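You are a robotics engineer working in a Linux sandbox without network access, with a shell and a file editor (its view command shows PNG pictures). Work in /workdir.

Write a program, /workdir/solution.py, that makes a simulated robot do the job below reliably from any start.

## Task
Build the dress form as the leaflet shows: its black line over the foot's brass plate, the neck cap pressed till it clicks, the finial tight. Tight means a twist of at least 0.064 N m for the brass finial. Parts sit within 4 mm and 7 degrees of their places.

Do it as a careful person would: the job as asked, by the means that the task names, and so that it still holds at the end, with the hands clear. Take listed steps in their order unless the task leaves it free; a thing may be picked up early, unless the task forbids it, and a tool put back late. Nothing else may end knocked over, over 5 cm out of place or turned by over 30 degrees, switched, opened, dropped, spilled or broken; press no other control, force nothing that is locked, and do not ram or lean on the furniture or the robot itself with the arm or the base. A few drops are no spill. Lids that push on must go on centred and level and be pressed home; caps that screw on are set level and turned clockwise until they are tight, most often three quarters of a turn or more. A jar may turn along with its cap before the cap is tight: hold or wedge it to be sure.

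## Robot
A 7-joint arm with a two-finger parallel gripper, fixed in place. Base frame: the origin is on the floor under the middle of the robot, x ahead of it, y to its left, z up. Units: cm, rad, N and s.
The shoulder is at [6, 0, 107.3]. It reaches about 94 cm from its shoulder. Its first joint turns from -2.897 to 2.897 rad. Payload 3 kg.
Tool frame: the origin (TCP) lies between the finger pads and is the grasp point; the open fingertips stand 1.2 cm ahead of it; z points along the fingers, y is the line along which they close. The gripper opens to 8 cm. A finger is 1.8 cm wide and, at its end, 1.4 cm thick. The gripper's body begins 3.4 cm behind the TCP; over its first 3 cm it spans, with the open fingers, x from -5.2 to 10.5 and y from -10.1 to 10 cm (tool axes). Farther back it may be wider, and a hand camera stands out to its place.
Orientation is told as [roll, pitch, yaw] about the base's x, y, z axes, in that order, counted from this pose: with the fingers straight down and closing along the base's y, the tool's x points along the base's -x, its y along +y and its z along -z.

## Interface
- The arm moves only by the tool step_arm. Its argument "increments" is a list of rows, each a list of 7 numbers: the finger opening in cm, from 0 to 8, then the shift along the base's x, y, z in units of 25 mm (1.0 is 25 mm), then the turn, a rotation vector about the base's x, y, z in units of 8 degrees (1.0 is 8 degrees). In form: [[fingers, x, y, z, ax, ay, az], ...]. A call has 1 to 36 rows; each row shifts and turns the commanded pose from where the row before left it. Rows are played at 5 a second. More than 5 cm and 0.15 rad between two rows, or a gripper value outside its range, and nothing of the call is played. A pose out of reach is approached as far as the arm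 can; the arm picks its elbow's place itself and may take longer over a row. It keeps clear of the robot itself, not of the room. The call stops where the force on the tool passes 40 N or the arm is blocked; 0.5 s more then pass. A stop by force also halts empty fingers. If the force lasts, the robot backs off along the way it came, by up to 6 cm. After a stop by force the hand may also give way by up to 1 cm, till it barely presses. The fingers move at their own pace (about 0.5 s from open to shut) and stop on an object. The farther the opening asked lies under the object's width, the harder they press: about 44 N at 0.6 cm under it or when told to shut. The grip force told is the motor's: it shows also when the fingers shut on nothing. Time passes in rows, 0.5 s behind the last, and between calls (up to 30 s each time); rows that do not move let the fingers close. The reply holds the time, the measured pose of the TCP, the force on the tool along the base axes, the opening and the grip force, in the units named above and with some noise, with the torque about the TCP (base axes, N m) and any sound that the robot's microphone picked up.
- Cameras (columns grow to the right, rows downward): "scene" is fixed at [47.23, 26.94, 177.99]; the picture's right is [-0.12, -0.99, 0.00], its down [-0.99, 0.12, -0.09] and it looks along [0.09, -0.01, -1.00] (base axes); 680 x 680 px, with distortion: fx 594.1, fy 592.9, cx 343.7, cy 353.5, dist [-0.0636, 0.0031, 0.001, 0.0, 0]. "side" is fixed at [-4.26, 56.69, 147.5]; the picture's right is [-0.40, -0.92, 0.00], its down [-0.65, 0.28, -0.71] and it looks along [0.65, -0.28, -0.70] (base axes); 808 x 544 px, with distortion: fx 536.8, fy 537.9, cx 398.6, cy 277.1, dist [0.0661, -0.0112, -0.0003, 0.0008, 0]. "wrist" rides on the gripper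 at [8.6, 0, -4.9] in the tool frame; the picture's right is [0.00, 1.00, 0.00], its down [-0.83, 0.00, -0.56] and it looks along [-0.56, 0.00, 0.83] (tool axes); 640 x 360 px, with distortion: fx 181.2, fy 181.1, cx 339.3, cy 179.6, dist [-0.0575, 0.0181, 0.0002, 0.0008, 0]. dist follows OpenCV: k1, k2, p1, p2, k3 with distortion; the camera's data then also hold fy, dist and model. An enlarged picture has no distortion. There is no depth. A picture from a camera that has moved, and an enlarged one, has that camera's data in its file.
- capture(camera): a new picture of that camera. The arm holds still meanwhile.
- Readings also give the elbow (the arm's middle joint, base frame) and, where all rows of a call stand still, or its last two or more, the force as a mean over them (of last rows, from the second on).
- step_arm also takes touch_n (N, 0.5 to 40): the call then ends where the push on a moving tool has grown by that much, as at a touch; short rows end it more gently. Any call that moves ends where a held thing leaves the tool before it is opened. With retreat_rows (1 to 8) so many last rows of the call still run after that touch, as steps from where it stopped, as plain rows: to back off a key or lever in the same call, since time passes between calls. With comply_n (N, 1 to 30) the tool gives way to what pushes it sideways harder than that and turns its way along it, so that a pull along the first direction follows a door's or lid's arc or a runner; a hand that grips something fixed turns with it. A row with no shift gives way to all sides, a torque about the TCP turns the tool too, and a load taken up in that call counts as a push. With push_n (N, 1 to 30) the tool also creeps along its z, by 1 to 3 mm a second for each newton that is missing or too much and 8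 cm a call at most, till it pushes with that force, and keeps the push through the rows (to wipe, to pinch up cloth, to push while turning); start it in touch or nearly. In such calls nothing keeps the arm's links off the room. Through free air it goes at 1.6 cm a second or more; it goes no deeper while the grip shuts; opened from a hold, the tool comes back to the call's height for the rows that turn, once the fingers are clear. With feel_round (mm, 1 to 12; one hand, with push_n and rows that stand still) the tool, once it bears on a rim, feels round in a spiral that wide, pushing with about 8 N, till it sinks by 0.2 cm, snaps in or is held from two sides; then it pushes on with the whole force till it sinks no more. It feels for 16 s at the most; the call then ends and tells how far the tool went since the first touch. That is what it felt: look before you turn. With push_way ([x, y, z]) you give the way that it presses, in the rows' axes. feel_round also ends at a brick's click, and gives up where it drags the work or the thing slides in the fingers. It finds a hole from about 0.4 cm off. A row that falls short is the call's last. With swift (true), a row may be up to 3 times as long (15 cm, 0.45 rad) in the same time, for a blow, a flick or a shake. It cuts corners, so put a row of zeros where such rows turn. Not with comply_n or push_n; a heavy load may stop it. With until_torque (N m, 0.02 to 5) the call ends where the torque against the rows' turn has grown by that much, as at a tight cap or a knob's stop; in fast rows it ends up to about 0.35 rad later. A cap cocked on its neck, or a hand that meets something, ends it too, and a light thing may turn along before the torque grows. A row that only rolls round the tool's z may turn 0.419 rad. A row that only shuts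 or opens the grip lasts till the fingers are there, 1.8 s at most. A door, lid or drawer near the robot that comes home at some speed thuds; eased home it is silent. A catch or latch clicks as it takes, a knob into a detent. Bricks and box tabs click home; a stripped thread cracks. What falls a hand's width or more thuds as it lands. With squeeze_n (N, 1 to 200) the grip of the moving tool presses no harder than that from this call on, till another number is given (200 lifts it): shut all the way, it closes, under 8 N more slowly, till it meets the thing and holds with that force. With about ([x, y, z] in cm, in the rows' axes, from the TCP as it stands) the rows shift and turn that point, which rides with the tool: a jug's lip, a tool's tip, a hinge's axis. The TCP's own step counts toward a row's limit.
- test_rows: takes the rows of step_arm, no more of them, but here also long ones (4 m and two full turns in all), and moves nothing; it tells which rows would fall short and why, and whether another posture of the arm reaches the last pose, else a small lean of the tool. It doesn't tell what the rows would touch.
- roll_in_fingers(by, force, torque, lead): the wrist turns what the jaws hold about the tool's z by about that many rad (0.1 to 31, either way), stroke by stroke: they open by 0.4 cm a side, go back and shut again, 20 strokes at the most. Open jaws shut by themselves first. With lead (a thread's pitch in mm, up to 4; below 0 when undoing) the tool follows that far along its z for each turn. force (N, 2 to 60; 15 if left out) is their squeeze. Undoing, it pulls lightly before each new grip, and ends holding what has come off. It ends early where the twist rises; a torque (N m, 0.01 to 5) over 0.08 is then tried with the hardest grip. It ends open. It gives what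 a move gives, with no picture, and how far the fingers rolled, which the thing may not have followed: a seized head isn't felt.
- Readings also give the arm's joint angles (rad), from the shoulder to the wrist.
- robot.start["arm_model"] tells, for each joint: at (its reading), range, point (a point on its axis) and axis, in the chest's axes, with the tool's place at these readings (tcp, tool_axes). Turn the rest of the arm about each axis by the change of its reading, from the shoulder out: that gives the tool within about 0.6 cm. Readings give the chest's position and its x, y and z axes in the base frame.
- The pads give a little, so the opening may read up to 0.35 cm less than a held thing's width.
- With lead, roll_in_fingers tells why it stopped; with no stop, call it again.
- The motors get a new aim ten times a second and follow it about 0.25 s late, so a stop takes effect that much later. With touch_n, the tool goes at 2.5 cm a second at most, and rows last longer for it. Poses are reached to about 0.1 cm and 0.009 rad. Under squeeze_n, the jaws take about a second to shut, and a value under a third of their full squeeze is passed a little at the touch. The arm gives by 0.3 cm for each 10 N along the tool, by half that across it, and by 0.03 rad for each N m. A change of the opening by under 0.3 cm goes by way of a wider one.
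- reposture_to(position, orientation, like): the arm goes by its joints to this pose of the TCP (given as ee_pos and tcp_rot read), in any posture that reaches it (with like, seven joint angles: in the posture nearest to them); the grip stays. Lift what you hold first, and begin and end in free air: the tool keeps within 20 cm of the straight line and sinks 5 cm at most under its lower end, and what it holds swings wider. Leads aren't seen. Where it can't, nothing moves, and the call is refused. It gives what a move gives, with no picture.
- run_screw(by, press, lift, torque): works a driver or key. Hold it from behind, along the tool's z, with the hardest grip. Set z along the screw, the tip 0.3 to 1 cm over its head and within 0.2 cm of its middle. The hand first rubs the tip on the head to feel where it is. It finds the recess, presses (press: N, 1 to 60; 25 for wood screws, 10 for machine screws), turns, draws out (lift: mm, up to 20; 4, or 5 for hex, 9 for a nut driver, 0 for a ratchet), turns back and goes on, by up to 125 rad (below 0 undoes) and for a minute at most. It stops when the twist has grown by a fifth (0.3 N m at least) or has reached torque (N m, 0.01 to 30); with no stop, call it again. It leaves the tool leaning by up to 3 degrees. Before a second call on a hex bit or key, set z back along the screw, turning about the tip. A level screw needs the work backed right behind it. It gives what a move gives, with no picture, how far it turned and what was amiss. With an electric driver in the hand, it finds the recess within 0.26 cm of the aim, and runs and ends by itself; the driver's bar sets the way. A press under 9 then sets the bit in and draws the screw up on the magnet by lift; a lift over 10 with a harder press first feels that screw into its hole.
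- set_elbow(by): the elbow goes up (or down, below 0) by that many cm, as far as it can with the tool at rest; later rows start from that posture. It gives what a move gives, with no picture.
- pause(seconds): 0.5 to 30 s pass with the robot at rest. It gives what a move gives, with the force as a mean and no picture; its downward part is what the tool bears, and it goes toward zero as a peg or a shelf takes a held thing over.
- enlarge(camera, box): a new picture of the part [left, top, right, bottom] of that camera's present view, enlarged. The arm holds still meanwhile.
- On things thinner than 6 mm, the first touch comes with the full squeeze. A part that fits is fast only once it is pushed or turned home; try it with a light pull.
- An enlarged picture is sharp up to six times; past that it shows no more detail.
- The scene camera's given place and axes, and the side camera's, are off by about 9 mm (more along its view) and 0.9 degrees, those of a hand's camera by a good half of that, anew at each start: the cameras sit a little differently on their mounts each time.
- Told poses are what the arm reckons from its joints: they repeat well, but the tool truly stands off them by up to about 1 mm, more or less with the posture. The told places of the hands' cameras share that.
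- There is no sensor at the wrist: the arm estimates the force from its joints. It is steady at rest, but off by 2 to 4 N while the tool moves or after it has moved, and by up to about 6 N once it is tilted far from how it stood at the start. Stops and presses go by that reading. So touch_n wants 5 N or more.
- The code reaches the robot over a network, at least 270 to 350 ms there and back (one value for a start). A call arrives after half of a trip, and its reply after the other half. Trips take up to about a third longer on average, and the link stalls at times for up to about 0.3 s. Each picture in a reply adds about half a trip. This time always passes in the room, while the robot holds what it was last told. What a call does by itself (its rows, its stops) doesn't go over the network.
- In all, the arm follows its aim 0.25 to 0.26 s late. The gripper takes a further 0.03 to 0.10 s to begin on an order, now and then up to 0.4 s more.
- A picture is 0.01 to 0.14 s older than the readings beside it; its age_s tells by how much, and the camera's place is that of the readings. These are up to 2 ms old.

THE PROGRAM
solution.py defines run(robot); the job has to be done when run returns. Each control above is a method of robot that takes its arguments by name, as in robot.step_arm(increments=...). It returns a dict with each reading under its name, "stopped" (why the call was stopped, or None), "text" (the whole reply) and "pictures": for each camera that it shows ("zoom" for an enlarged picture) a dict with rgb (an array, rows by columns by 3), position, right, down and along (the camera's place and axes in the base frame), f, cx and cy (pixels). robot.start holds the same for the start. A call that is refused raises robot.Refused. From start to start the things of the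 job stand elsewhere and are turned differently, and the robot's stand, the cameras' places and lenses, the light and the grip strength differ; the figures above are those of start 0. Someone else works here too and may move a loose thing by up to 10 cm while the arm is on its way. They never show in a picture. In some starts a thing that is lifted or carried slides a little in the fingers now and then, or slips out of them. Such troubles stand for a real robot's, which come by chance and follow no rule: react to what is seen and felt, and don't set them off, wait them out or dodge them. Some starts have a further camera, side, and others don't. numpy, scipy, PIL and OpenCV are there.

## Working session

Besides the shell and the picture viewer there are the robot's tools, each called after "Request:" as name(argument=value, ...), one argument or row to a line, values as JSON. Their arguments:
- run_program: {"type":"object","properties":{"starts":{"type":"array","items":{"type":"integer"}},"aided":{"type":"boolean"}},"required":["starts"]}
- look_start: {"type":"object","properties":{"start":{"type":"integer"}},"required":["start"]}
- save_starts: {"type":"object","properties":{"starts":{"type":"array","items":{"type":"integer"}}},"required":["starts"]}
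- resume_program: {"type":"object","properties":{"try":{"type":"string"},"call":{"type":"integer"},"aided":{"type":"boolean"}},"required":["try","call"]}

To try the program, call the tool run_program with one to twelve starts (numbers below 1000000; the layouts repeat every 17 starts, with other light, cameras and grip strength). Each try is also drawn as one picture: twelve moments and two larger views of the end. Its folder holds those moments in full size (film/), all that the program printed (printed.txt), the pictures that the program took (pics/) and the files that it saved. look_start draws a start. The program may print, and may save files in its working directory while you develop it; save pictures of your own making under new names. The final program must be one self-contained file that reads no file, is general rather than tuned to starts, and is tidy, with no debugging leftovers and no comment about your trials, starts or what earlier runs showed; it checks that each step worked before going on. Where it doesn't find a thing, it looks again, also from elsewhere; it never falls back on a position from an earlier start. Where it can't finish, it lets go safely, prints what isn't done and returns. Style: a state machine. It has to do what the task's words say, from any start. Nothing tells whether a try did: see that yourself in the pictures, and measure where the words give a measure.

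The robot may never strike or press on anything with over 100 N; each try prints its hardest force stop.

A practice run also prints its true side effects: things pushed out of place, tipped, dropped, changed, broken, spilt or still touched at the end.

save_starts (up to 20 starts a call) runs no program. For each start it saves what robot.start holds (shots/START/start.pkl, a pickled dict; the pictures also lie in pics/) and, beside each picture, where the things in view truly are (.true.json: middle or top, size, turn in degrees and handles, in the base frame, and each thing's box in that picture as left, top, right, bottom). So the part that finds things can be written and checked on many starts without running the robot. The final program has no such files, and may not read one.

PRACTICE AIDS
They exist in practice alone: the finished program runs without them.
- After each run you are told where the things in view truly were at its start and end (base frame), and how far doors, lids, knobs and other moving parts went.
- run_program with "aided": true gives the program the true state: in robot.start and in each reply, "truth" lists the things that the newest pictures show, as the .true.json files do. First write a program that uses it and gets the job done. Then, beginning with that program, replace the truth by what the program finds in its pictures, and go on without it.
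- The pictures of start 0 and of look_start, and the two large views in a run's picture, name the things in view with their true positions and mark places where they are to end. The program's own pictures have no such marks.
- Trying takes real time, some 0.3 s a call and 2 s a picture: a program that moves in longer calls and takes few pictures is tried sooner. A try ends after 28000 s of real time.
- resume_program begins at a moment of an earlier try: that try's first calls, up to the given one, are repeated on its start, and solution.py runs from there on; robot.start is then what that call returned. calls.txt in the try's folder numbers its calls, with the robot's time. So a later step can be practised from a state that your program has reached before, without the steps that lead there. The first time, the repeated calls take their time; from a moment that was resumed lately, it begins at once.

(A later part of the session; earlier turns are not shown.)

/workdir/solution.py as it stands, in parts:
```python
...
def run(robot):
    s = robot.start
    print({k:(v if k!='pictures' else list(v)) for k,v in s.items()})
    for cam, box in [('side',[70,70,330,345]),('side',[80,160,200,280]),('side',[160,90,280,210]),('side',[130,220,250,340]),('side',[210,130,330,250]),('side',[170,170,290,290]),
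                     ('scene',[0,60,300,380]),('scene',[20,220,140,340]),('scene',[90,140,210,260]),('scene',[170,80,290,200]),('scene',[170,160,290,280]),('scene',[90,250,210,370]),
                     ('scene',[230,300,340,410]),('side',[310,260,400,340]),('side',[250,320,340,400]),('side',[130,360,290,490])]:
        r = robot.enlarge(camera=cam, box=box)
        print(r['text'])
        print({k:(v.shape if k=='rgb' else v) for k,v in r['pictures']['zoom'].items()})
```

View /workdir/v/leaflet.png

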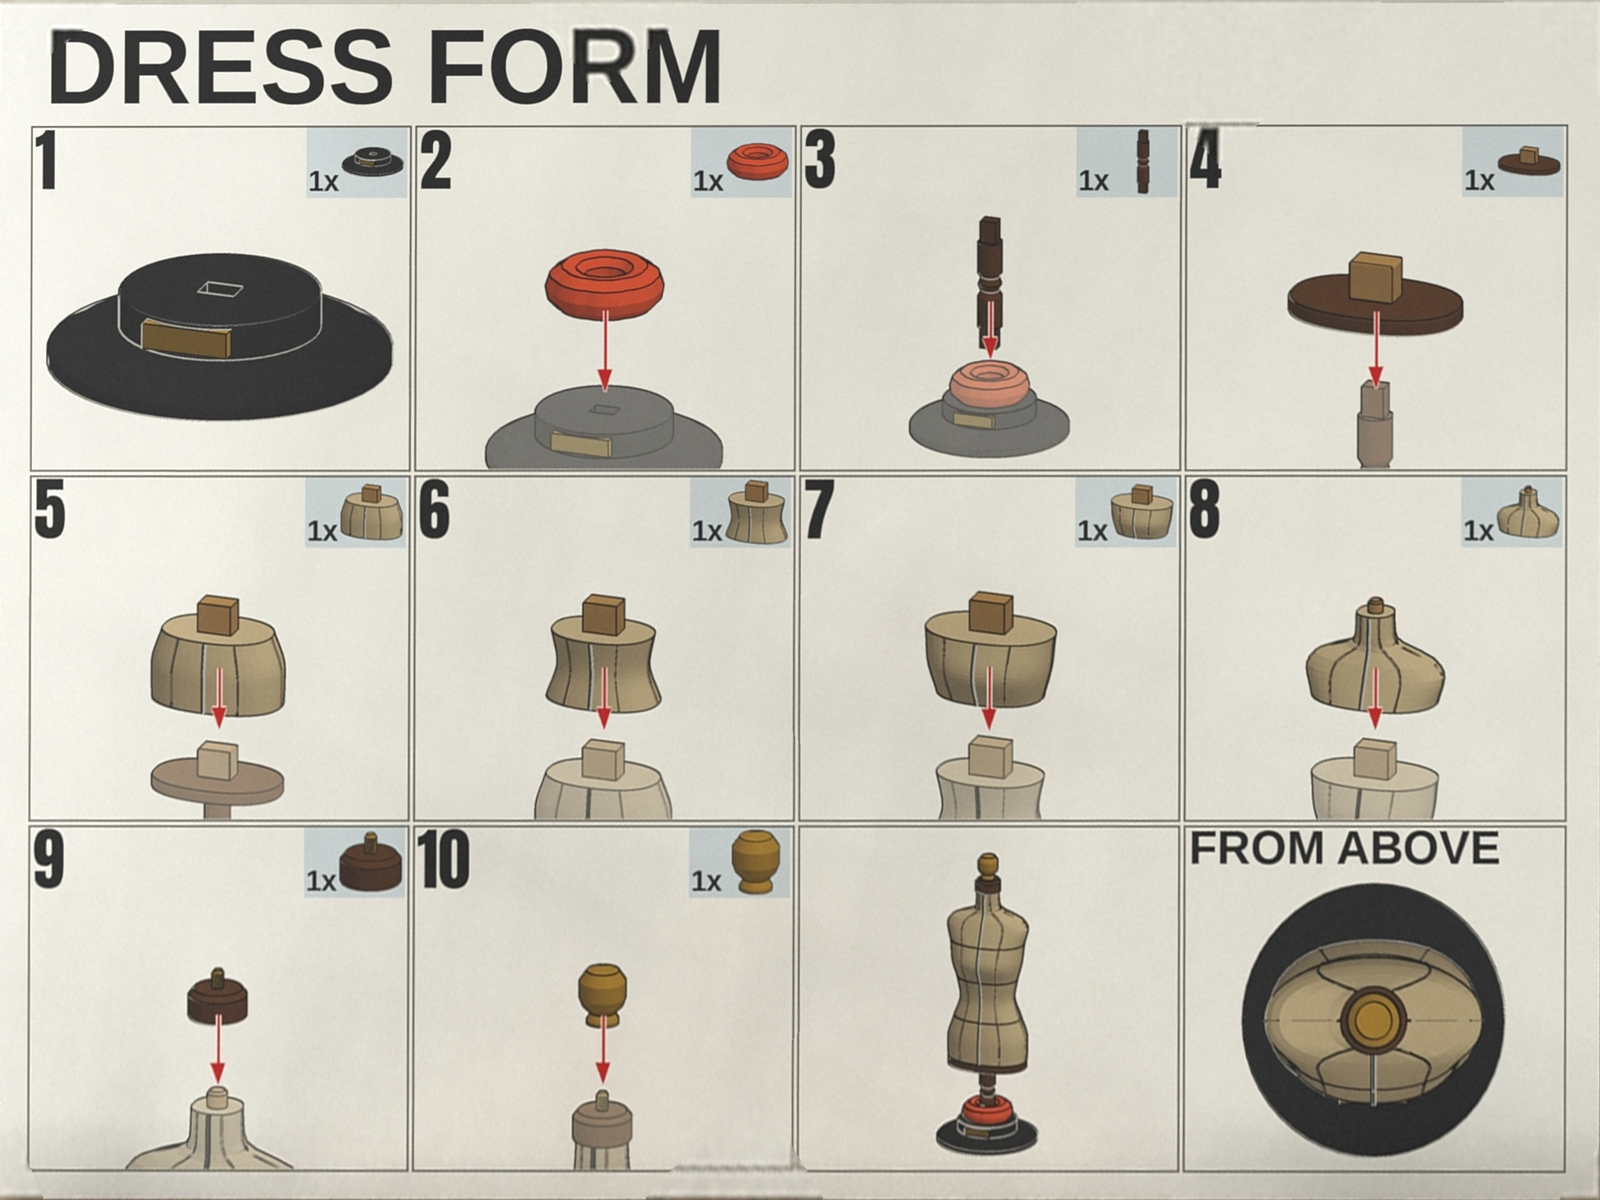

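View /workdir/v/parts.png

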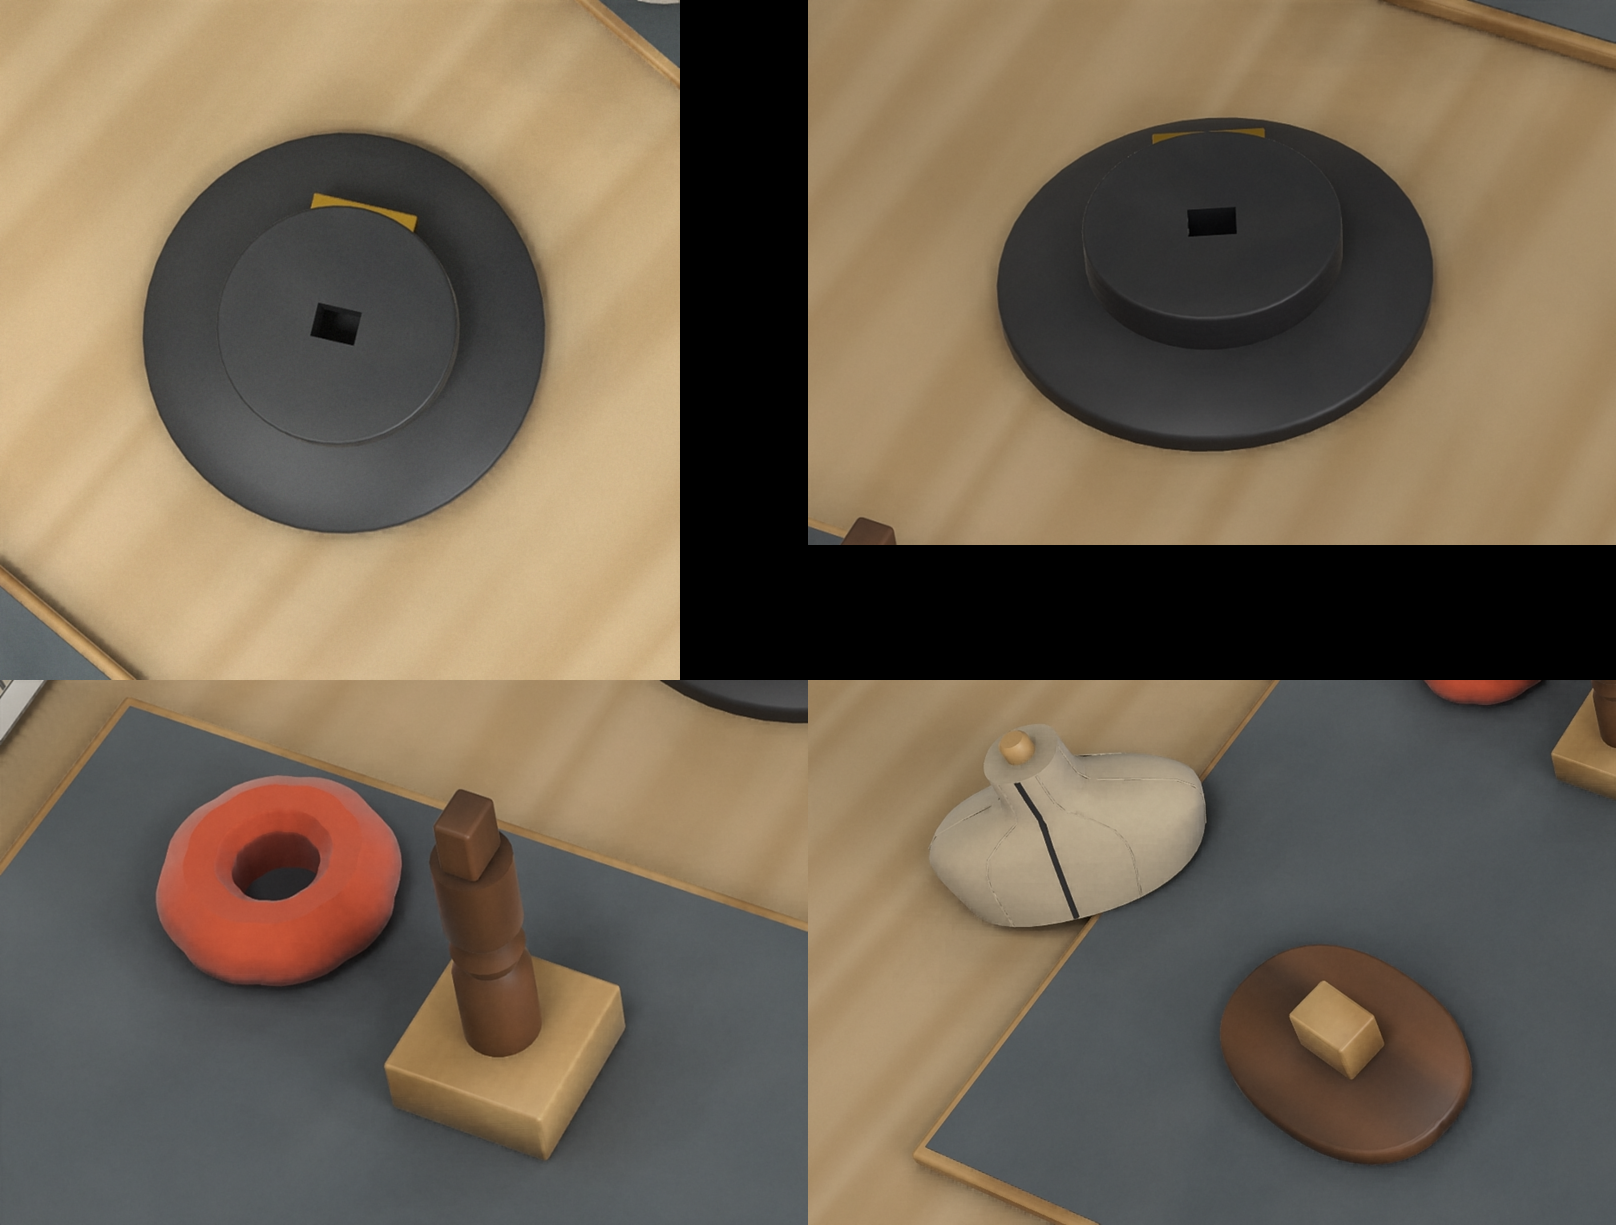

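```bash
cd /workdir; cat > ov.py <<'EOF'
import pickle, json, numpy as np, cv2, glob
ims=[]
for s in range(17):
    d=pickle.load(open(f'shots/{s}/start.pkl','rb'))
    print('START',s,d['ee_pos'],d['tcp_rot'],d['chest position'],{k:(v['rgb'].shape,np.round(v['position'],0).tolist(),np.round(v['along'],2).tolist(),round(v['f'])) for k,v in d['pictures'].items()})
    T={}
    for f in glob.glob(f'shots/{s}/pics/*.true.json'):
        for t in json.load(open(f))['things']: T[t['name']]=t
    for n,t in sorted(T.items()): print('   ',n,t['centre'],t['size'],t['yaw'],t['tilt'],t['foot_top_z'], 'r=%.0f'%np.hypot(t['centre'][0]-6,t['centre'][1]))
    im=d['pictures']['scene']['rgb'][:,:,::-1].copy()
    im=cv2.resize(im,(600,600)); cv2.putText(im,str(s),(10,40),0,1.2,(0,0,255),2); ims.append(im)
ims.append(ims[0]*0)
for k in range(2):
    cv2.imwrite(f'v/ov{k}.png',np.vstack([np.hstack(ims[k*9+i*3:k*9+i*3+3]) for i in range(3)]))
EOF
python3 ov.py
```

```text
START 0 [54.14, -9.68, 106.64] [0.0, 0.0, 0.0] [0.01, -0.01, 107.3] {'scene': ((680, 680, 3), [47.0, 27.0, 178.0], [0.09, -0.01, -1.0], 594), 'wrist': ((360, 640, 3), [46.0, -10.0, 112.0], [0.56, -0.0, -0.83], 181), 'side': ((544, 808, 3), [-4.0, 57.0, 148.0], [0.65, -0.28, -0.7], 537)}
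    brass finial [90.9, 21.5, 76.2] [2.3, 2.3, 2.8] -8.0 0 [74.8, 77.6] r=88
    bust section [71.5, 25.2, 77.9] [8.7, 6.2, 6.2] 110.0 0 [74.8, 81.0] r=70
    dress form foot [60.0, 36.6, 75.2] [11.6, 11.6, 2.4] 71.0 0 [74.0, 76.4] r=65
    hip section [82.1, 8.5, 78.2] [9.3, 6.4, 6.8] -114.0 0 [74.8, 81.6] r=77
    neck cap [58.0, 10.2, 75.1] [2.9, 2.9, 2.3] 83.0 0 [74.0, 76.3] r=53
    oval plate [39.0, 61.2, 76.2] [9.2, 6.2, 2.9] -147.0 0 [74.8, 77.7] r=70
    pin cushion [53.7, 52.5, 75.7] [5.8, 5.5, 1.9] -72.0 0 [74.8, 76.7] r=71
    shoulder section [51.1, 68.6, 77.8] [9.4, 5.6, 6.6] -102.0 8 [73.8, 81.8] r=82
    turned post [47.0, 48.9, 79.6] [1.8, 1.8, 9.4] -45.0 0 [74.9, 84.3] r=64
    waist section [27.3, 41.8, 77.3] [7.8, 5.5, 6.6] 155.0 0 [74.0, 80.6] r=47
START 1 [44.04, 11.32, 105.72] [0.0, 0.0, 0.0] [0.01, -0.0, 107.32] {'scene': ((680, 680, 3), [31.0, 29.0, 183.0], [0.25, 0.1, -0.96], 587), 'wrist': ((360, 640, 3), [36.0, 11.0, 110.0], [0.56, -0.0, -0.83], 181), 'side': ((544, 808, 3), [-17.0, 53.0, 158.0], [0.64, -0.11, -0.76], 498)}
    brass finial [76.4, 37.5, 76.2] [2.3, 2.3, 2.8] 161.0 0 [74.8, 77.6] r=80
    bust section [78.5, 16.2, 77.9] [8.7, 6.2, 6.2] 130.0 0 [74.8, 81.0] r=74
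    dress form foot [60.1, 48.0, 75.2] [11.6, 11.6, 2.4] -105.0 0 [74.0, 76.4] r=72
    hip section [87.5, 26.1, 78.2] [9.3, 6.4, 6.8] 5.0 0 [74.8, 81.6] r=86
    neck cap [59.2, 16.5, 75.1] [2.9, 2.9, 2.3] -81.0 0 [74.0, 76.3] r=56
    oval plate [18.9, 66.8, 76.2] [9.2, 6.2, 2.9] 10.0 12 [73.7, 78.7] r=68
    pin cushion [48.6, 36.5, 74.9] [5.8, 5.5, 1.9] -23.0 0 [74.0, 75.9] r=56
    shoulder section [34.9, 77.0, 78.1] [9.4, 5.6, 6.6] -67.0 0 [74.8, 81.4] r=82
    turned post [43.6, 59.2, 79.6] [1.8, 1.8, 9.4] -45.0 0 [74.9, 84.3] r=70
    waist section [49.0, 64.1, 78.1] [7.8, 5.5, 6.6] -134.0 0 [74.8, 81.4] r=77
START 2 [37.75, 40.36, 99.4] [0.0, 0.0, 0.0] [0.0, -0.01, 107.3] {'scene': ((680, 680, 3), [42.0, -6.0, 184.0], [0.1, 0.19, -0.98], 642), 'wrist': ((360, 640, 3), [29.0, 40.0, 104.0], [0.56, -0.0, -0.83], 181), 'side': ((544, 808, 3), [109.0, 7.0, 163.0], [-0.55, 0.05, -0.83], 496)}
    brass finial [66.1, 22.0, 76.2] [2.3, 2.3, 2.8] -19.0 0 [74.8, 77.6] r=64
    bust section [72.8, -4.6, 77.9] [8.7, 6.2, 6.2] 152.0 0 [74.8, 81.0] r=67
    dress form foot [49.6, 27.8, 75.2] [11.6, 11.6, 2.4] 24.0 0 [74.0, 76.4] r=52
    dress form leaflet [69.0, 44.5, 87.3] [42.0, 19.3, 26.5] -48.0 0 [74.0, 100.5] r=77
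    dress form parts board [30.2, 43.3, 75.2] [29.0, 29.0, 2.5] -41.0 0 [74.0, 76.5] r=50
    hip section [85.4, 2.9, 78.1] [9.3, 6.4, 6.8] 175.0 11 [73.7, 82.5] r=79
    neck cap [55.8, 16.4, 75.9] [2.9, 2.9, 2.3] -118.0 0 [74.8, 77.1] r=52
    oval plate [25.2, 57.0, 76.2] [9.2, 6.2, 2.9] -79.0 0 [74.8, 77.7] r=60
    pin cushion [39.9, 19.6, 74.9] [5.8, 5.5, 1.9] -115.0 0 [74.0, 75.9] r=39
    shoulder section [42.1, 47.5, 78.1] [9.4, 5.6, 6.6] -54.0 0 [74.8, 81.4] r=60
    turned post [36.2, 38.0, 79.6] [1.8, 1.8, 9.4] -41.0 0 [74.9, 84.3] r=49
    waist section [27.7, 24.8, 78.0] [7.8, 5.5, 6.6] 5.0 12 [73.8, 82.1] r=33
START 3 [39.97, 9.42, 106.09] [0.0, 0.0, 0.0] [-0.0, -0.04, 107.31] {'scene': ((680, 680, 3), [33.0, 5.0, 181.0], [0.21, 0.14, -0.97], 570), 'wrist': ((360, 640, 3), [31.0, 9.0, 111.0], [0.56, -0.0, -0.83], 181), 'side': ((544, 808, 3), [62.0, -45.0, 154.0], [-0.07, 0.66, -0.75], 629)}
    brass finial [58.2, -10.7, 75.4] [2.3, 2.3, 2.8] 176.0 0 [74.0, 76.8] r=53
    bust section [72.0, 8.5, 77.9] [8.7, 6.2, 6.2] 40.0 0 [74.8, 81.0] r=67
    dress form foot [52.2, 20.2, 75.2] [11.6, 11.6, 2.4] -42.0 0 [74.0, 76.4] r=50
    dress form parts board [71.2, 3.3, 74.4] [29.0, 29.0, 0.8] -45.0 0 [74.0, 74.8] r=65
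    hip section [83.2, -0.1, 78.2] [9.3, 6.4, 6.8] 37.0 0 [74.8, 81.6] r=77
    neck cap [56.9, 10.7, 75.6] [2.9, 2.9, 2.3] -108.0 26 [73.7, 77.6] r=52
    oval plate [15.7, 42.7, 76.2] [9.2, 6.2, 2.9] -56.0 9 [73.9, 78.4] r=44
    pin cushion [47.7, 39.9, 75.7] [5.8, 5.5, 1.9] -115.0 0 [74.8, 76.7] r=58
    shoulder section [33.3, 59.0, 78.1] [9.4, 5.6, 6.6] -94.0 0 [74.8, 81.4] r=65
    turned post [40.1, 34.4, 79.6] [1.8, 1.8, 9.4] -45.0 0 [74.9, 84.3] r=48
    waist section [29.3, 40.1, 78.1] [7.8, 5.5, 6.6] 2.0 0 [74.8, 81.4] r=46
START 4 [30.35, 39.51, 101.95] [0.0, 0.0, -0.002] [0.01, -0.01, 107.29] {'scene': ((680, 680, 3), [59.0, 56.0, 175.0], [-0.32, -0.15, -0.93], 572), 'wrist': ((360, 640, 3), [22.0, 40.0, 107.0], [0.56, -0.0, -0.83], 181), 'side': ((544, 808, 3), [-30.0, 70.0, 158.0], [0.53, -0.24, -0.81], 582)}
    brass finial [26.0, 38.6, 75.4] [2.3, 2.3, 2.8] 167.0 0 [74.0, 76.8] r=43
    bust section [47.7, 16.0, 77.9] [8.7, 6.2, 6.2] 178.0 0 [74.8, 81.0] r=45
    dress form foot [30.2, 52.9, 75.2] [11.6, 11.6, 2.4] -65.0 0 [74.0, 76.4] r=58
    dress form leaflet [43.6, 69.1, 87.3] [42.0, 19.3, 26.5] -45.0 0 [74.0, 100.5] r=79
    dress form parts board [46.0, 29.8, 74.4] [29.0, 29.0, 0.8] -46.0 0 [74.0, 74.8] r=50
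    hip section [52.4, 28.3, 78.2] [9.3, 6.4, 6.8] 60.0 0 [74.8, 81.6] r=54
    neck cap [58.9, 47.1, 75.1] [2.9, 2.9, 2.3] -14.0 0 [74.0, 76.3] r=71
    oval plate [-5.6, 54.5, 75.4] [9.2, 6.2, 2.9] -51.0 0 [74.0, 76.9] r=56
    pin cushion [12.5, 56.5, 75.7] [5.8, 5.5, 1.9] 152.0 0 [74.8, 76.7] r=57
    shoulder section [15.8, 83.7, 77.8] [9.4, 5.6, 6.6] 178.0 8 [73.8, 81.9] r=84
    turned post [11.9, 63.8, 79.6] [1.8, 1.8, 9.4] -46.0 0 [74.9, 84.3] r=64
    waist section [2.2, 61.2, 78.1] [7.8, 5.5, 6.6] 50.0 0 [74.8, 81.4] r=61
START 5 [39.14, 12.13, 105.07] [0.004, 0.001, -0.002] [0.0, -0.02, 107.3] {'scene': ((680, 680, 3), [28.0, 14.0, 185.0], [0.13, 0.16, -0.98], 598), 'wrist': ((360, 640, 3), [31.0, 12.0, 110.0], [0.56, 0.0, -0.83], 181), 'side': ((544, 808, 3), [-68.0, 39.0, 161.0], [0.82, -0.03, -0.57], 728)}
    brass finial [35.5, 23.8, 75.4] [2.3, 2.3, 2.8] -73.0 0 [74.0, 76.8] r=38
    bust section [55.7, 17.8, 77.9] [8.7, 6.2, 6.2] 161.0 0 [74.8, 81.0] r=53
    dress form foot [51.1, 41.1, 75.2] [11.6, 11.6, 2.4] 160.0 0 [74.0, 76.4] r=61
    dress form parts board [63.5, 16.4, 74.4] [29.0, 29.0, 0.8] -40.0 0 [74.0, 74.8] r=60
    hip section [82.9, 20.0, 78.1] [9.3, 6.4, 6.8] 2.0 12 [73.7, 82.5] r=79
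    neck cap [58.4, -3.9, 75.1] [2.9, 2.9, 2.3] 64.0 0 [74.0, 76.3] r=53
    oval plate [25.3, 31.7, 75.9] [9.2, 6.2, 2.9] 129.0 8 [73.9, 77.8] r=37
    pin cushion [42.6, 26.7, 74.9] [5.8, 5.5, 1.9] 156.0 0 [74.0, 75.9] r=45
    shoulder section [35.4, 64.9, 78.1] [9.4, 5.6, 6.6] 145.0 0 [74.8, 81.4] r=71
    turned post [33.0, 48.6, 79.6] [1.8, 1.8, 9.4] -45.0 0 [74.9, 84.3] r=56
    waist section [7.2, 52.9, 78.0] [7.8, 5.5, 6.6] 63.0 12 [73.9, 82.2] r=53
START 6 [51.67, -13.42, 103.16] [0.0, 0.0, 0.0] [-0.01, 0.02, 107.3] {'scene': ((680, 680, 3), [25.0, 18.0, 183.0], [0.22, 0.14, -0.96], 662), 'wrist': ((360, 640, 3), [43.0, -13.0, 108.0], [0.56, 0.0, -0.83], 181), 'side': ((544, 808, 3), [-50.0, 59.0, 167.0], [0.76, -0.23, -0.61], 728)}
    brass finial [74.8, 31.9, 76.2] [2.3, 2.3, 2.8] -123.0 0 [74.8, 77.6] r=76
    bust section [45.4, 19.8, 77.1] [8.7, 6.2, 6.2] 11.0 0 [74.0, 80.2] r=44
    dress form foot [58.5, 36.3, 75.2] [11.6, 11.6, 2.4] 59.0 0 [74.0, 76.4] r=64
    hip section [58.5, 5.8, 77.8] [9.3, 6.4, 6.8] -36.0 8 [73.9, 81.8] r=53
    neck cap [84.8, 4.1, 75.9] [2.9, 2.9, 2.3] 155.0 0 [74.8, 77.1] r=79
    oval plate [34.7, 34.0, 76.2] [9.2, 6.2, 2.9] 166.0 0 [74.8, 77.7] r=44
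    pin cushion [40.7, 59.7, 75.7] [5.8, 5.5, 1.9] 1.0 0 [74.8, 76.7] r=69
    shoulder section [42.2, 70.6, 77.7] [9.4, 5.6, 6.6] -43.0 10 [74.0, 81.5] r=79
    turned post [43.6, 45.0, 79.6] [1.8, 1.8, 9.4] -45.0 0 [74.9, 84.3] r=59
    waist section [48.5, 52.9, 78.1] [7.8, 5.5, 6.6] 57.0 0 [74.8, 81.4] r=68
START 7 [42.07, 21.13, 106.72] [0.0, -0.002, 0.0] [-0.0, 0.01, 107.29] {'scene': ((680, 680, 3), [53.0, 38.0, 181.0], [0.0, -0.23, -0.97], 674), 'wrist': ((360, 640, 3), [33.0, 21.0, 112.0], [0.56, 0.0, -0.83], 181), 'side': ((544, 808, 3), [-19.0, 47.0, 141.0], [0.72, -0.25, -0.64], 533)}
    brass finial [66.8, 1.8, 76.2] [2.3, 2.3, 2.8] -135.0 0 [74.8, 77.6] r=61
    bust section [79.0, 1.3, 77.9] [8.7, 6.2, 6.2] -70.0 0 [74.8, 81.0] r=73
    dress form foot [63.1, 30.3, 75.2] [11.6, 11.6, 2.4] 158.0 0 [74.0, 76.4] r=65
    dress form parts board [41.5, 47.2, 75.2] [29.0, 29.0, 2.5] -45.0 0 [74.0, 76.5] r=59
    hip section [82.7, 17.9, 78.2] [9.3, 6.4, 6.8] -3.0 0 [74.8, 81.6] r=79
    neck cap [56.0, 15.3, 75.1] [2.9, 2.9, 2.3] -58.0 0 [74.0, 76.3] r=52
    oval plate [23.8, 49.6, 76.2] [9.2, 6.2, 2.9] 28.0 0 [74.8, 77.7] r=53
    pin cushion [37.5, 24.9, 74.9] [5.8, 5.5, 1.9] 14.0 0 [74.0, 75.9] r=40
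    shoulder section [34.4, 41.3, 78.1] [9.4, 5.6, 6.6] -168.0 0 [74.8, 81.4] r=50
    turned post [47.2, 41.5, 79.6] [1.8, 1.8, 9.4] -45.0 0 [74.9, 84.3] r=58
    waist section [55.8, 43.7, 78.1] [7.8, 5.5, 6.6] 139.0 0 [74.8, 81.4] r=66
START 8 [47.01, 18.83, 105.75] [0.0, 0.0, 0.0] [-0.0, 0.0, 107.3] {'scene': ((680, 680, 3), [27.0, 31.0, 185.0], [0.2, 0.04, -0.98], 652), 'wrist': ((360, 640, 3), [38.0, 19.0, 111.0], [0.56, -0.0, -0.83], 181), 'side': ((544, 808, 3), [-28.0, 48.0, 153.0], [0.69, -0.09, -0.72], 500)}
    brass finial [70.5, 40.0, 76.2] [2.3, 2.3, 2.8] -1.0 0 [74.8, 77.6] r=76
    bust section [61.3, 24.4, 77.9] [8.7, 6.2, 6.2] 83.0 0 [74.8, 81.0] r=60
    dress form foot [41.2, 40.7, 75.2] [11.6, 11.6, 2.4] -36.0 0 [74.0, 76.4] r=54
    dress form parts board [67.0, 25.0, 74.4] [29.0, 29.0, 0.8] -36.0 0 [74.0, 74.8] r=66
    hip section [81.8, 18.8, 78.0] [9.3, 6.4, 6.8] -123.0 14 [73.9, 82.2] r=78
    neck cap [55.3, 52.5, 75.1] [2.9, 2.9, 2.3] 39.0 0 [74.0, 76.3] r=72
    oval plate [10.9, 63.4, 76.2] [9.2, 6.2, 2.9] 174.0 11 [73.7, 78.6] r=64
    pin cushion [27.6, 60.7, 75.7] [5.8, 5.5, 1.9] -102.0 0 [74.8, 76.7] r=64
    shoulder section [43.9, 67.5, 78.1] [9.4, 5.6, 6.6] 131.0 0 [74.8, 81.4] r=77
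    turned post [36.6, 59.2, 79.6] [1.8, 1.8, 9.4] -45.0 0 [74.9, 84.3] r=67
    waist section [22.2, 70.0, 78.1] [7.8, 5.5, 6.6] 83.0 0 [74.8, 81.4] r=72
START 9 [43.18, -20.31, 107.93] [0.0, 0.002, 0.0] [0.02, -0.01, 107.31] {'scene': ((680, 680, 3), [35.0, 12.0, 188.0], [0.16, 0.16, -0.97], 622), 'wrist': ((360, 640, 3), [35.0, -20.0, 113.0], [0.56, 0.0, -0.83], 181), 'side': ((544, 808, 3), [-32.0, 61.0, 140.0], [0.75, -0.36, -0.56], 616)}
    brass finial [76.4, -3.2, 76.2] [2.3, 2.3, 2.8] -31.0 0 [74.8, 77.6] r=70
    bust section [65.6, 21.6, 77.9] [8.7, 6.2, 6.2] -46.0 0 [74.8, 81.0] r=63
    dress form foot [50.8, 26.7, 75.2] [11.6, 11.6, 2.4] 55.0 0 [74.0, 76.4] r=52
    hip section [87.2, 12.3, 78.2] [9.3, 6.4, 6.8] 99.0 0 [74.8, 81.6] r=82
    neck cap [64.5, -2.0, 75.7] [2.9, 2.9, 2.3] -160.0 32 [73.7, 77.7] r=59
    oval plate [33.9, 51.1, 76.2] [9.2, 6.2, 2.9] 121.0 0 [74.8, 77.7] r=58
    pin cushion [53.0, 50.9, 75.7] [5.8, 5.5, 1.9] -59.0 0 [74.8, 76.7] r=69
    shoulder section [18.8, 50.2, 78.1] [9.4, 5.6, 6.6] -80.0 0 [74.8, 81.4] r=52
    turned post [43.2, 45.3, 79.6] [1.8, 1.8, 9.4] -47.0 0 [74.9, 84.3] r=59
    waist section [29.2, 64.7, 77.9] [7.8, 5.5, 6.6] 105.0 10 [73.8, 82.0] r=69
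START 10 [41.86, 24.54, 105.45] [0.0, 0.0, 0.002] [0.02, -0.01, 107.29] {'scene': ((680, 680, 3), [46.0, 39.0, 185.0], [-0.01, -0.06, -1.0], 578), 'wrist': ((360, 640, 3), [33.0, 25.0, 110.0], [0.56, 0.0, -0.83], 181), 'side': ((544, 808, 3), [-29.0, 56.0, 151.0], [0.7, -0.21, -0.68], 545)}
    brass finial [63.2, 28.5, 76.2] [2.3, 2.3, 2.8] -6.0 0 [74.8, 77.6] r=64
    bust section [43.3, 23.8, 77.1] [8.7, 6.2, 6.2] -136.0 0 [74.0, 80.2] r=44
    dress form foot [50.5, 40.8, 75.2] [11.6, 11.6, 2.4] -72.0 0 [74.0, 76.4] r=60
    dress form leaflet [64.5, 55.1, 87.3] [42.0, 19.3, 26.5] -46.0 0 [74.0, 100.5] r=80
    dress form parts board [65.5, 15.2, 74.4] [29.0, 29.0, 0.8] -46.0 0 [74.0, 74.8] r=61
    hip section [79.3, 17.6, 78.2] [9.3, 6.4, 6.8] -51.0 0 [74.8, 81.6] r=75
    neck cap [60.8, 0.4, 75.9] [2.9, 2.9, 2.3] -91.0 0 [74.8, 77.1] r=55
    oval plate [39.4, 69.3, 75.4] [9.2, 6.2, 2.9] 146.0 0 [74.0, 76.9] r=77
    pin cushion [16.4, 64.5, 75.6] [5.8, 5.5, 1.9] 102.0 17 [73.6, 77.7] r=65
    shoulder section [25.4, 72.0, 78.1] [9.4, 5.6, 6.6] 69.0 0 [74.8, 81.4] r=75
    turned post [33.0, 48.6, 79.6] [1.8, 1.8, 9.4] -45.0 0 [74.9, 84.3] r=56
    waist section [25.1, 40.9, 78.1] [7.8, 5.5, 6.6] -96.0 0 [74.8, 81.4] r=45
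START 11 [36.66, 27.93, 108.89] [0.0, 0.0, 0.0] [-0.01, -0.01, 107.29] {'scene': ((680, 680, 3), [55.0, 3.0, 173.0], [-0.05, 0.29, -0.96], 690), 'wrist': ((360, 640, 3), [28.0, 28.0, 114.0], [0.56, 0.0, -0.83], 181), 'side': ((544, 808, 3), [68.0, -42.0, 135.0], [-0.23, 0.79, -0.57], 692)}
    brass finial [56.3, 8.7, 75.4] [2.3, 2.3, 2.8] 31.0 0 [74.0, 76.8] r=51
    bust section [45.9, 18.5, 77.1] [8.7, 6.2, 6.2] 132.0 0 [74.0, 80.2] r=44
    dress form foot [57.7, 28.1, 75.2] [11.6, 11.6, 2.4] 155.0 0 [74.0, 76.4] r=59
    dress form parts board [41.5, 47.2, 75.2] [29.0, 29.0, 2.5] -45.0 0 [74.0, 76.5] r=59
    hip section [74.8, 19.8, 78.2] [9.3, 6.4, 6.8] 99.0 0 [74.8, 81.6] r=72
    neck cap [73.3, 8.6, 75.9] [2.9, 2.9, 2.3] 23.0 0 [74.8, 77.1] r=68
    oval plate [27.8, 47.6, 76.2] [9.2, 6.2, 2.9] 158.0 0 [74.8, 77.7] r=52
    pin cushion [44.5, 59.0, 75.7] [5.8, 5.5, 1.9] -44.0 0 [74.8, 76.7] r=70
    shoulder section [51.3, 49.4, 78.1] [9.4, 5.6, 6.6] -21.0 0 [74.8, 81.4] r=67
    turned post [47.2, 41.5, 79.6] [1.8, 1.8, 9.4] -45.0 0 [74.9, 84.3] r=58
    waist section [34.6, 62.2, 77.9] [7.8, 5.5, 6.6] -110.0 14 [73.8, 82.1] r=68
START 12 [39.59, 25.45, 104.13] [0.0, -0.002, 0.0] [0.01, -0.0, 107.3] {'scene': ((680, 680, 3), [49.0, 24.0, 183.0], [0.11, -0.06, -0.99], 661), 'wrist': ((360, 640, 3), [31.0, 25.0, 109.0], [0.56, 0.0, -0.83], 181), 'side': ((544, 808, 3), [62.0, -48.0, 150.0], [-0.04, 0.73, -0.69], 702)}
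    brass finial [50.4, 12.9, 75.4] [2.3, 2.3, 2.8] -122.0 0 [74.0, 76.8] r=46
    bust section [74.7, 20.3, 77.9] [8.7, 6.2, 6.2] 147.0 0 [74.8, 81.0] r=72
    dress form foot [58.3, 29.3, 75.2] [11.6, 11.6, 2.4] -85.0 0 [74.0, 76.4] r=60
    dress form parts board [38.0, 43.6, 75.2] [29.0, 29.0, 2.5] -45.0 0 [74.0, 76.5] r=54
    hip section [82.6, -1.6, 78.2] [9.3, 6.4, 6.8] -18.0 0 [74.8, 81.6] r=77
    neck cap [42.2, 19.1, 75.1] [2.9, 2.9, 2.3] -64.0 0 [74.0, 76.3] r=41
    oval plate [24.1, 32.6, 75.9] [9.2, 6.2, 2.9] 160.0 7 [73.9, 77.9] r=37
    pin cushion [53.5, 3.8, 75.3] [5.8, 5.5, 1.9] -158.0 10 [73.8, 76.9] r=48
    shoulder section [50.7, 59.8, 77.3] [9.4, 5.6, 6.6] -162.0 0 [74.0, 80.6] r=75
    turned post [43.6, 38.0, 79.6] [1.8, 1.8, 9.4] -45.0 0 [74.9, 84.3] r=53
    waist section [32.0, 38.4, 78.1] [7.8, 5.5, 6.6] -50.0 0 [74.8, 81.4] r=46
START 13 [43.6, 21.25, 103.36] [0.0, 0.0, 0.0] [-0.01, -0.0, 107.3] {'scene': ((680, 680, 3), [21.0, 49.0, 184.0], [0.18, -0.16, -0.97], 668), 'wrist': ((360, 640, 3), [35.0, 21.0, 108.0], [0.56, 0.0, -0.83], 181), 'side': ((544, 808, 3), [-34.0, 63.0, 141.0], [0.71, -0.32, -0.63], 627)}
    brass finial [89.0, 12.3, 75.4] [2.3, 2.3, 2.8] 160.0 0 [74.0, 76.8] r=84
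    bust section [47.4, 36.0, 77.1] [8.7, 6.2, 6.2] 123.0 0 [74.0, 80.2] r=55
    dress form foot [39.8, 22.4, 75.2] [11.6, 11.6, 2.4] 173.0 0 [74.0, 76.4] r=41
    dress form leaflet [63.5, 49.0, 87.3] [42.0, 19.3, 26.5] -43.0 0 [74.0, 100.5] r=76
    dress form parts board [27.4, 47.2, 75.2] [29.0, 29.0, 2.5] -45.0 0 [74.0, 76.5] r=52
    hip section [63.0, 23.4, 78.2] [9.3, 6.4, 6.8] 49.0 0 [74.8, 81.6] r=62
    neck cap [75.9, 11.1, 75.9] [2.9, 2.9, 2.3] 84.0 0 [74.8, 77.1] r=71
    oval plate [10.4, 51.4, 76.2] [9.2, 6.2, 2.9] 53.0 14 [73.9, 78.4] r=52
    pin cushion [22.9, 28.9, 75.4] [5.8, 5.5, 1.9] -153.0 12 [73.7, 77.1] r=33
    shoulder section [38.3, 63.8, 77.3] [9.4, 5.6, 6.6] -151.0 0 [74.0, 80.6] r=72
    turned post [33.0, 41.5, 79.6] [1.8, 1.8, 9.4] -45.0 0 [74.9, 84.3] r=50
    waist section [31.0, 51.1, 78.1] [7.8, 5.5, 6.6] 169.0 0 [74.8, 81.4] r=57
START 14 [17.59, 42.64, 102.65] [-0.002, 0.0, 0.0] [0.01, -0.0, 107.3] {'scene': ((680, 680, 3), [25.0, 32.0, 180.0], [0.28, -0.02, -0.96], 583), 'wrist': ((360, 640, 3), [9.0, 43.0, 108.0], [0.56, -0.0, -0.83], 181), 'side': ((544, 808, 3), [68.0, -28.0, 155.0], [-0.17, 0.64, -0.75], 624)}
    brass finial [49.8, 22.5, 75.4] [2.3, 2.3, 2.8] 31.0 0 [74.0, 76.8] r=49
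    bust section [69.5, 30.3, 77.9] [8.7, 6.2, 6.2] 137.0 0 [74.8, 81.0] r=70
    dress form foot [59.6, 41.0, 75.2] [11.6, 11.6, 2.4] -112.0 0 [74.0, 76.4] r=67
    dress form parts board [37.6, 57.1, 75.2] [29.0, 29.0, 2.5] -39.0 0 [74.0, 76.5] r=65
    hip section [64.2, 9.2, 78.1] [9.3, 6.4, 6.8] -143.0 10 [73.9, 82.3] r=59
    neck cap [77.5, 10.4, 75.9] [2.9, 2.9, 2.3] -77.0 0 [74.8, 77.1] r=72
    oval plate [48.5, 33.2, 75.4] [9.2, 6.2, 2.9] -34.0 0 [74.0, 76.9] r=54
    pin cushion [34.0, 45.9, 75.7] [5.8, 5.5, 1.9] -154.0 0 [74.8, 76.7] r=54
    shoulder section [44.8, 64.4, 78.1] [9.4, 5.6, 6.6] -144.0 0 [74.8, 81.4] r=75
    turned post [43.8, 52.0, 79.6] [1.8, 1.8, 9.4] -39.0 0 [74.9, 84.3] r=64
    waist section [37.8, 75.1, 78.1] [7.8, 5.5, 6.6] -30.0 0 [74.8, 81.4] r=82
START 15 [39.41, 10.97, 102.19] [0.0, 0.0, 0.003] [-0.01, 0.0, 107.3] {'scene': ((680, 680, 3), [19.0, 29.0, 181.0], [0.23, -0.05, -0.97], 597), 'wrist': ((360, 640, 3), [31.0, 11.0, 107.0], [0.56, 0.0, -0.83], 181), 'side': ((544, 808, 3), [-16.0, 70.0, 152.0], [0.57, -0.37, -0.73], 511)}
    brass finial [43.0, 21.2, 75.4] [2.3, 2.3, 2.8] 177.0 0 [74.0, 76.8] r=43
    bust section [70.9, 31.5, 77.9] [8.7, 6.2, 6.2] 170.0 0 [74.8, 81.0] r=72
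    dress form foot [45.2, 36.4, 75.2] [11.6, 11.6, 2.4] -127.0 0 [74.0, 76.4] r=53
    dress form parts board [68.5, 20.6, 74.4] [29.0, 29.0, 0.8] -44.0 0 [74.0, 74.8] r=66
    hip section [63.0, 2.9, 78.0] [9.3, 6.4, 6.8] -114.0 7 [73.9, 82.0] r=57
    neck cap [57.1, 42.0, 75.1] [2.9, 2.9, 2.3] 40.0 0 [74.0, 76.3] r=66
    oval plate [16.7, 62.2, 76.2] [9.2, 6.2, 2.9] 46.0 0 [74.8, 77.7] r=63
    pin cushion [37.9, 25.6, 74.9] [5.8, 5.5, 1.9] 42.0 0 [74.0, 75.9] r=41
    shoulder section [30.9, 63.7, 78.1] [9.4, 5.6, 6.6] -12.0 0 [74.8, 81.4] r=68
    turned post [36.9, 51.9, 79.6] [1.8, 1.8, 9.4] -47.0 0 [74.9, 84.3] r=60
    waist section [25.5, 43.9, 78.1] [7.8, 5.5, 6.6] -121.0 0 [74.8, 81.4] r=48
START 16 [44.42, 4.17, 99.67] [0.0, 0.0, -0.002] [0.02, -0.0, 107.3] {'scene': ((680, 680, 3), [52.0, -18.0, 207.0], [0.05, 0.33, -0.94], 880), 'wrist': ((360, 640, 3), [36.0, 4.0, 105.0], [0.56, 0.0, -0.83], 181), 'side': ((544, 808, 3), [-22.0, 46.0, 134.0], [0.82, -0.24, -0.53], 674)}
    brass finial [59.1, -1.3, 75.1] [2.3, 2.3, 2.8] -48.0 90 [73.8, 76.5] r=53
    bust section [50.5, 14.5, 77.1] [8.7, 6.2, 6.2] -63.0 0 [74.0, 80.2] r=47
    dress form foot [58.4, 26.2, 75.2] [11.6, 11.6, 2.4] 73.0 0 [74.0, 76.4] r=59
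    dress form parts board [78.9, 8.3, 74.4] [29.0, 29.0, 0.8] -45.0 0 [74.0, 74.8] r=73
    hip section [84.6, 7.9, 78.2] [9.3, 6.4, 6.8] -132.0 0 [74.8, 81.6] r=79
    neck cap [75.4, -4.9, 75.9] [2.9, 2.9, 2.3] -59.0 0 [74.8, 77.1] r=70
    oval plate [54.7, 40.5, 76.2] [9.2, 6.2, 2.9] 53.0 0 [74.8, 77.7] r=63
    pin cushion [33.1, 39.3, 75.7] [5.8, 5.5, 1.9] -164.0 0 [74.8, 76.7] r=48
    shoulder section [50.0, 61.1, 77.9] [9.4, 5.6, 6.6] 13.0 9 [73.8, 82.1] r=75
    turned post [47.2, 41.5, 79.6] [1.8, 1.8, 9.4] -45.0 0 [74.9, 84.3] r=58
    waist section [33.6, 54.2, 78.1] [7.8, 5.5, 6.6] -77.0 0 [74.8, 81.4] r=61
```

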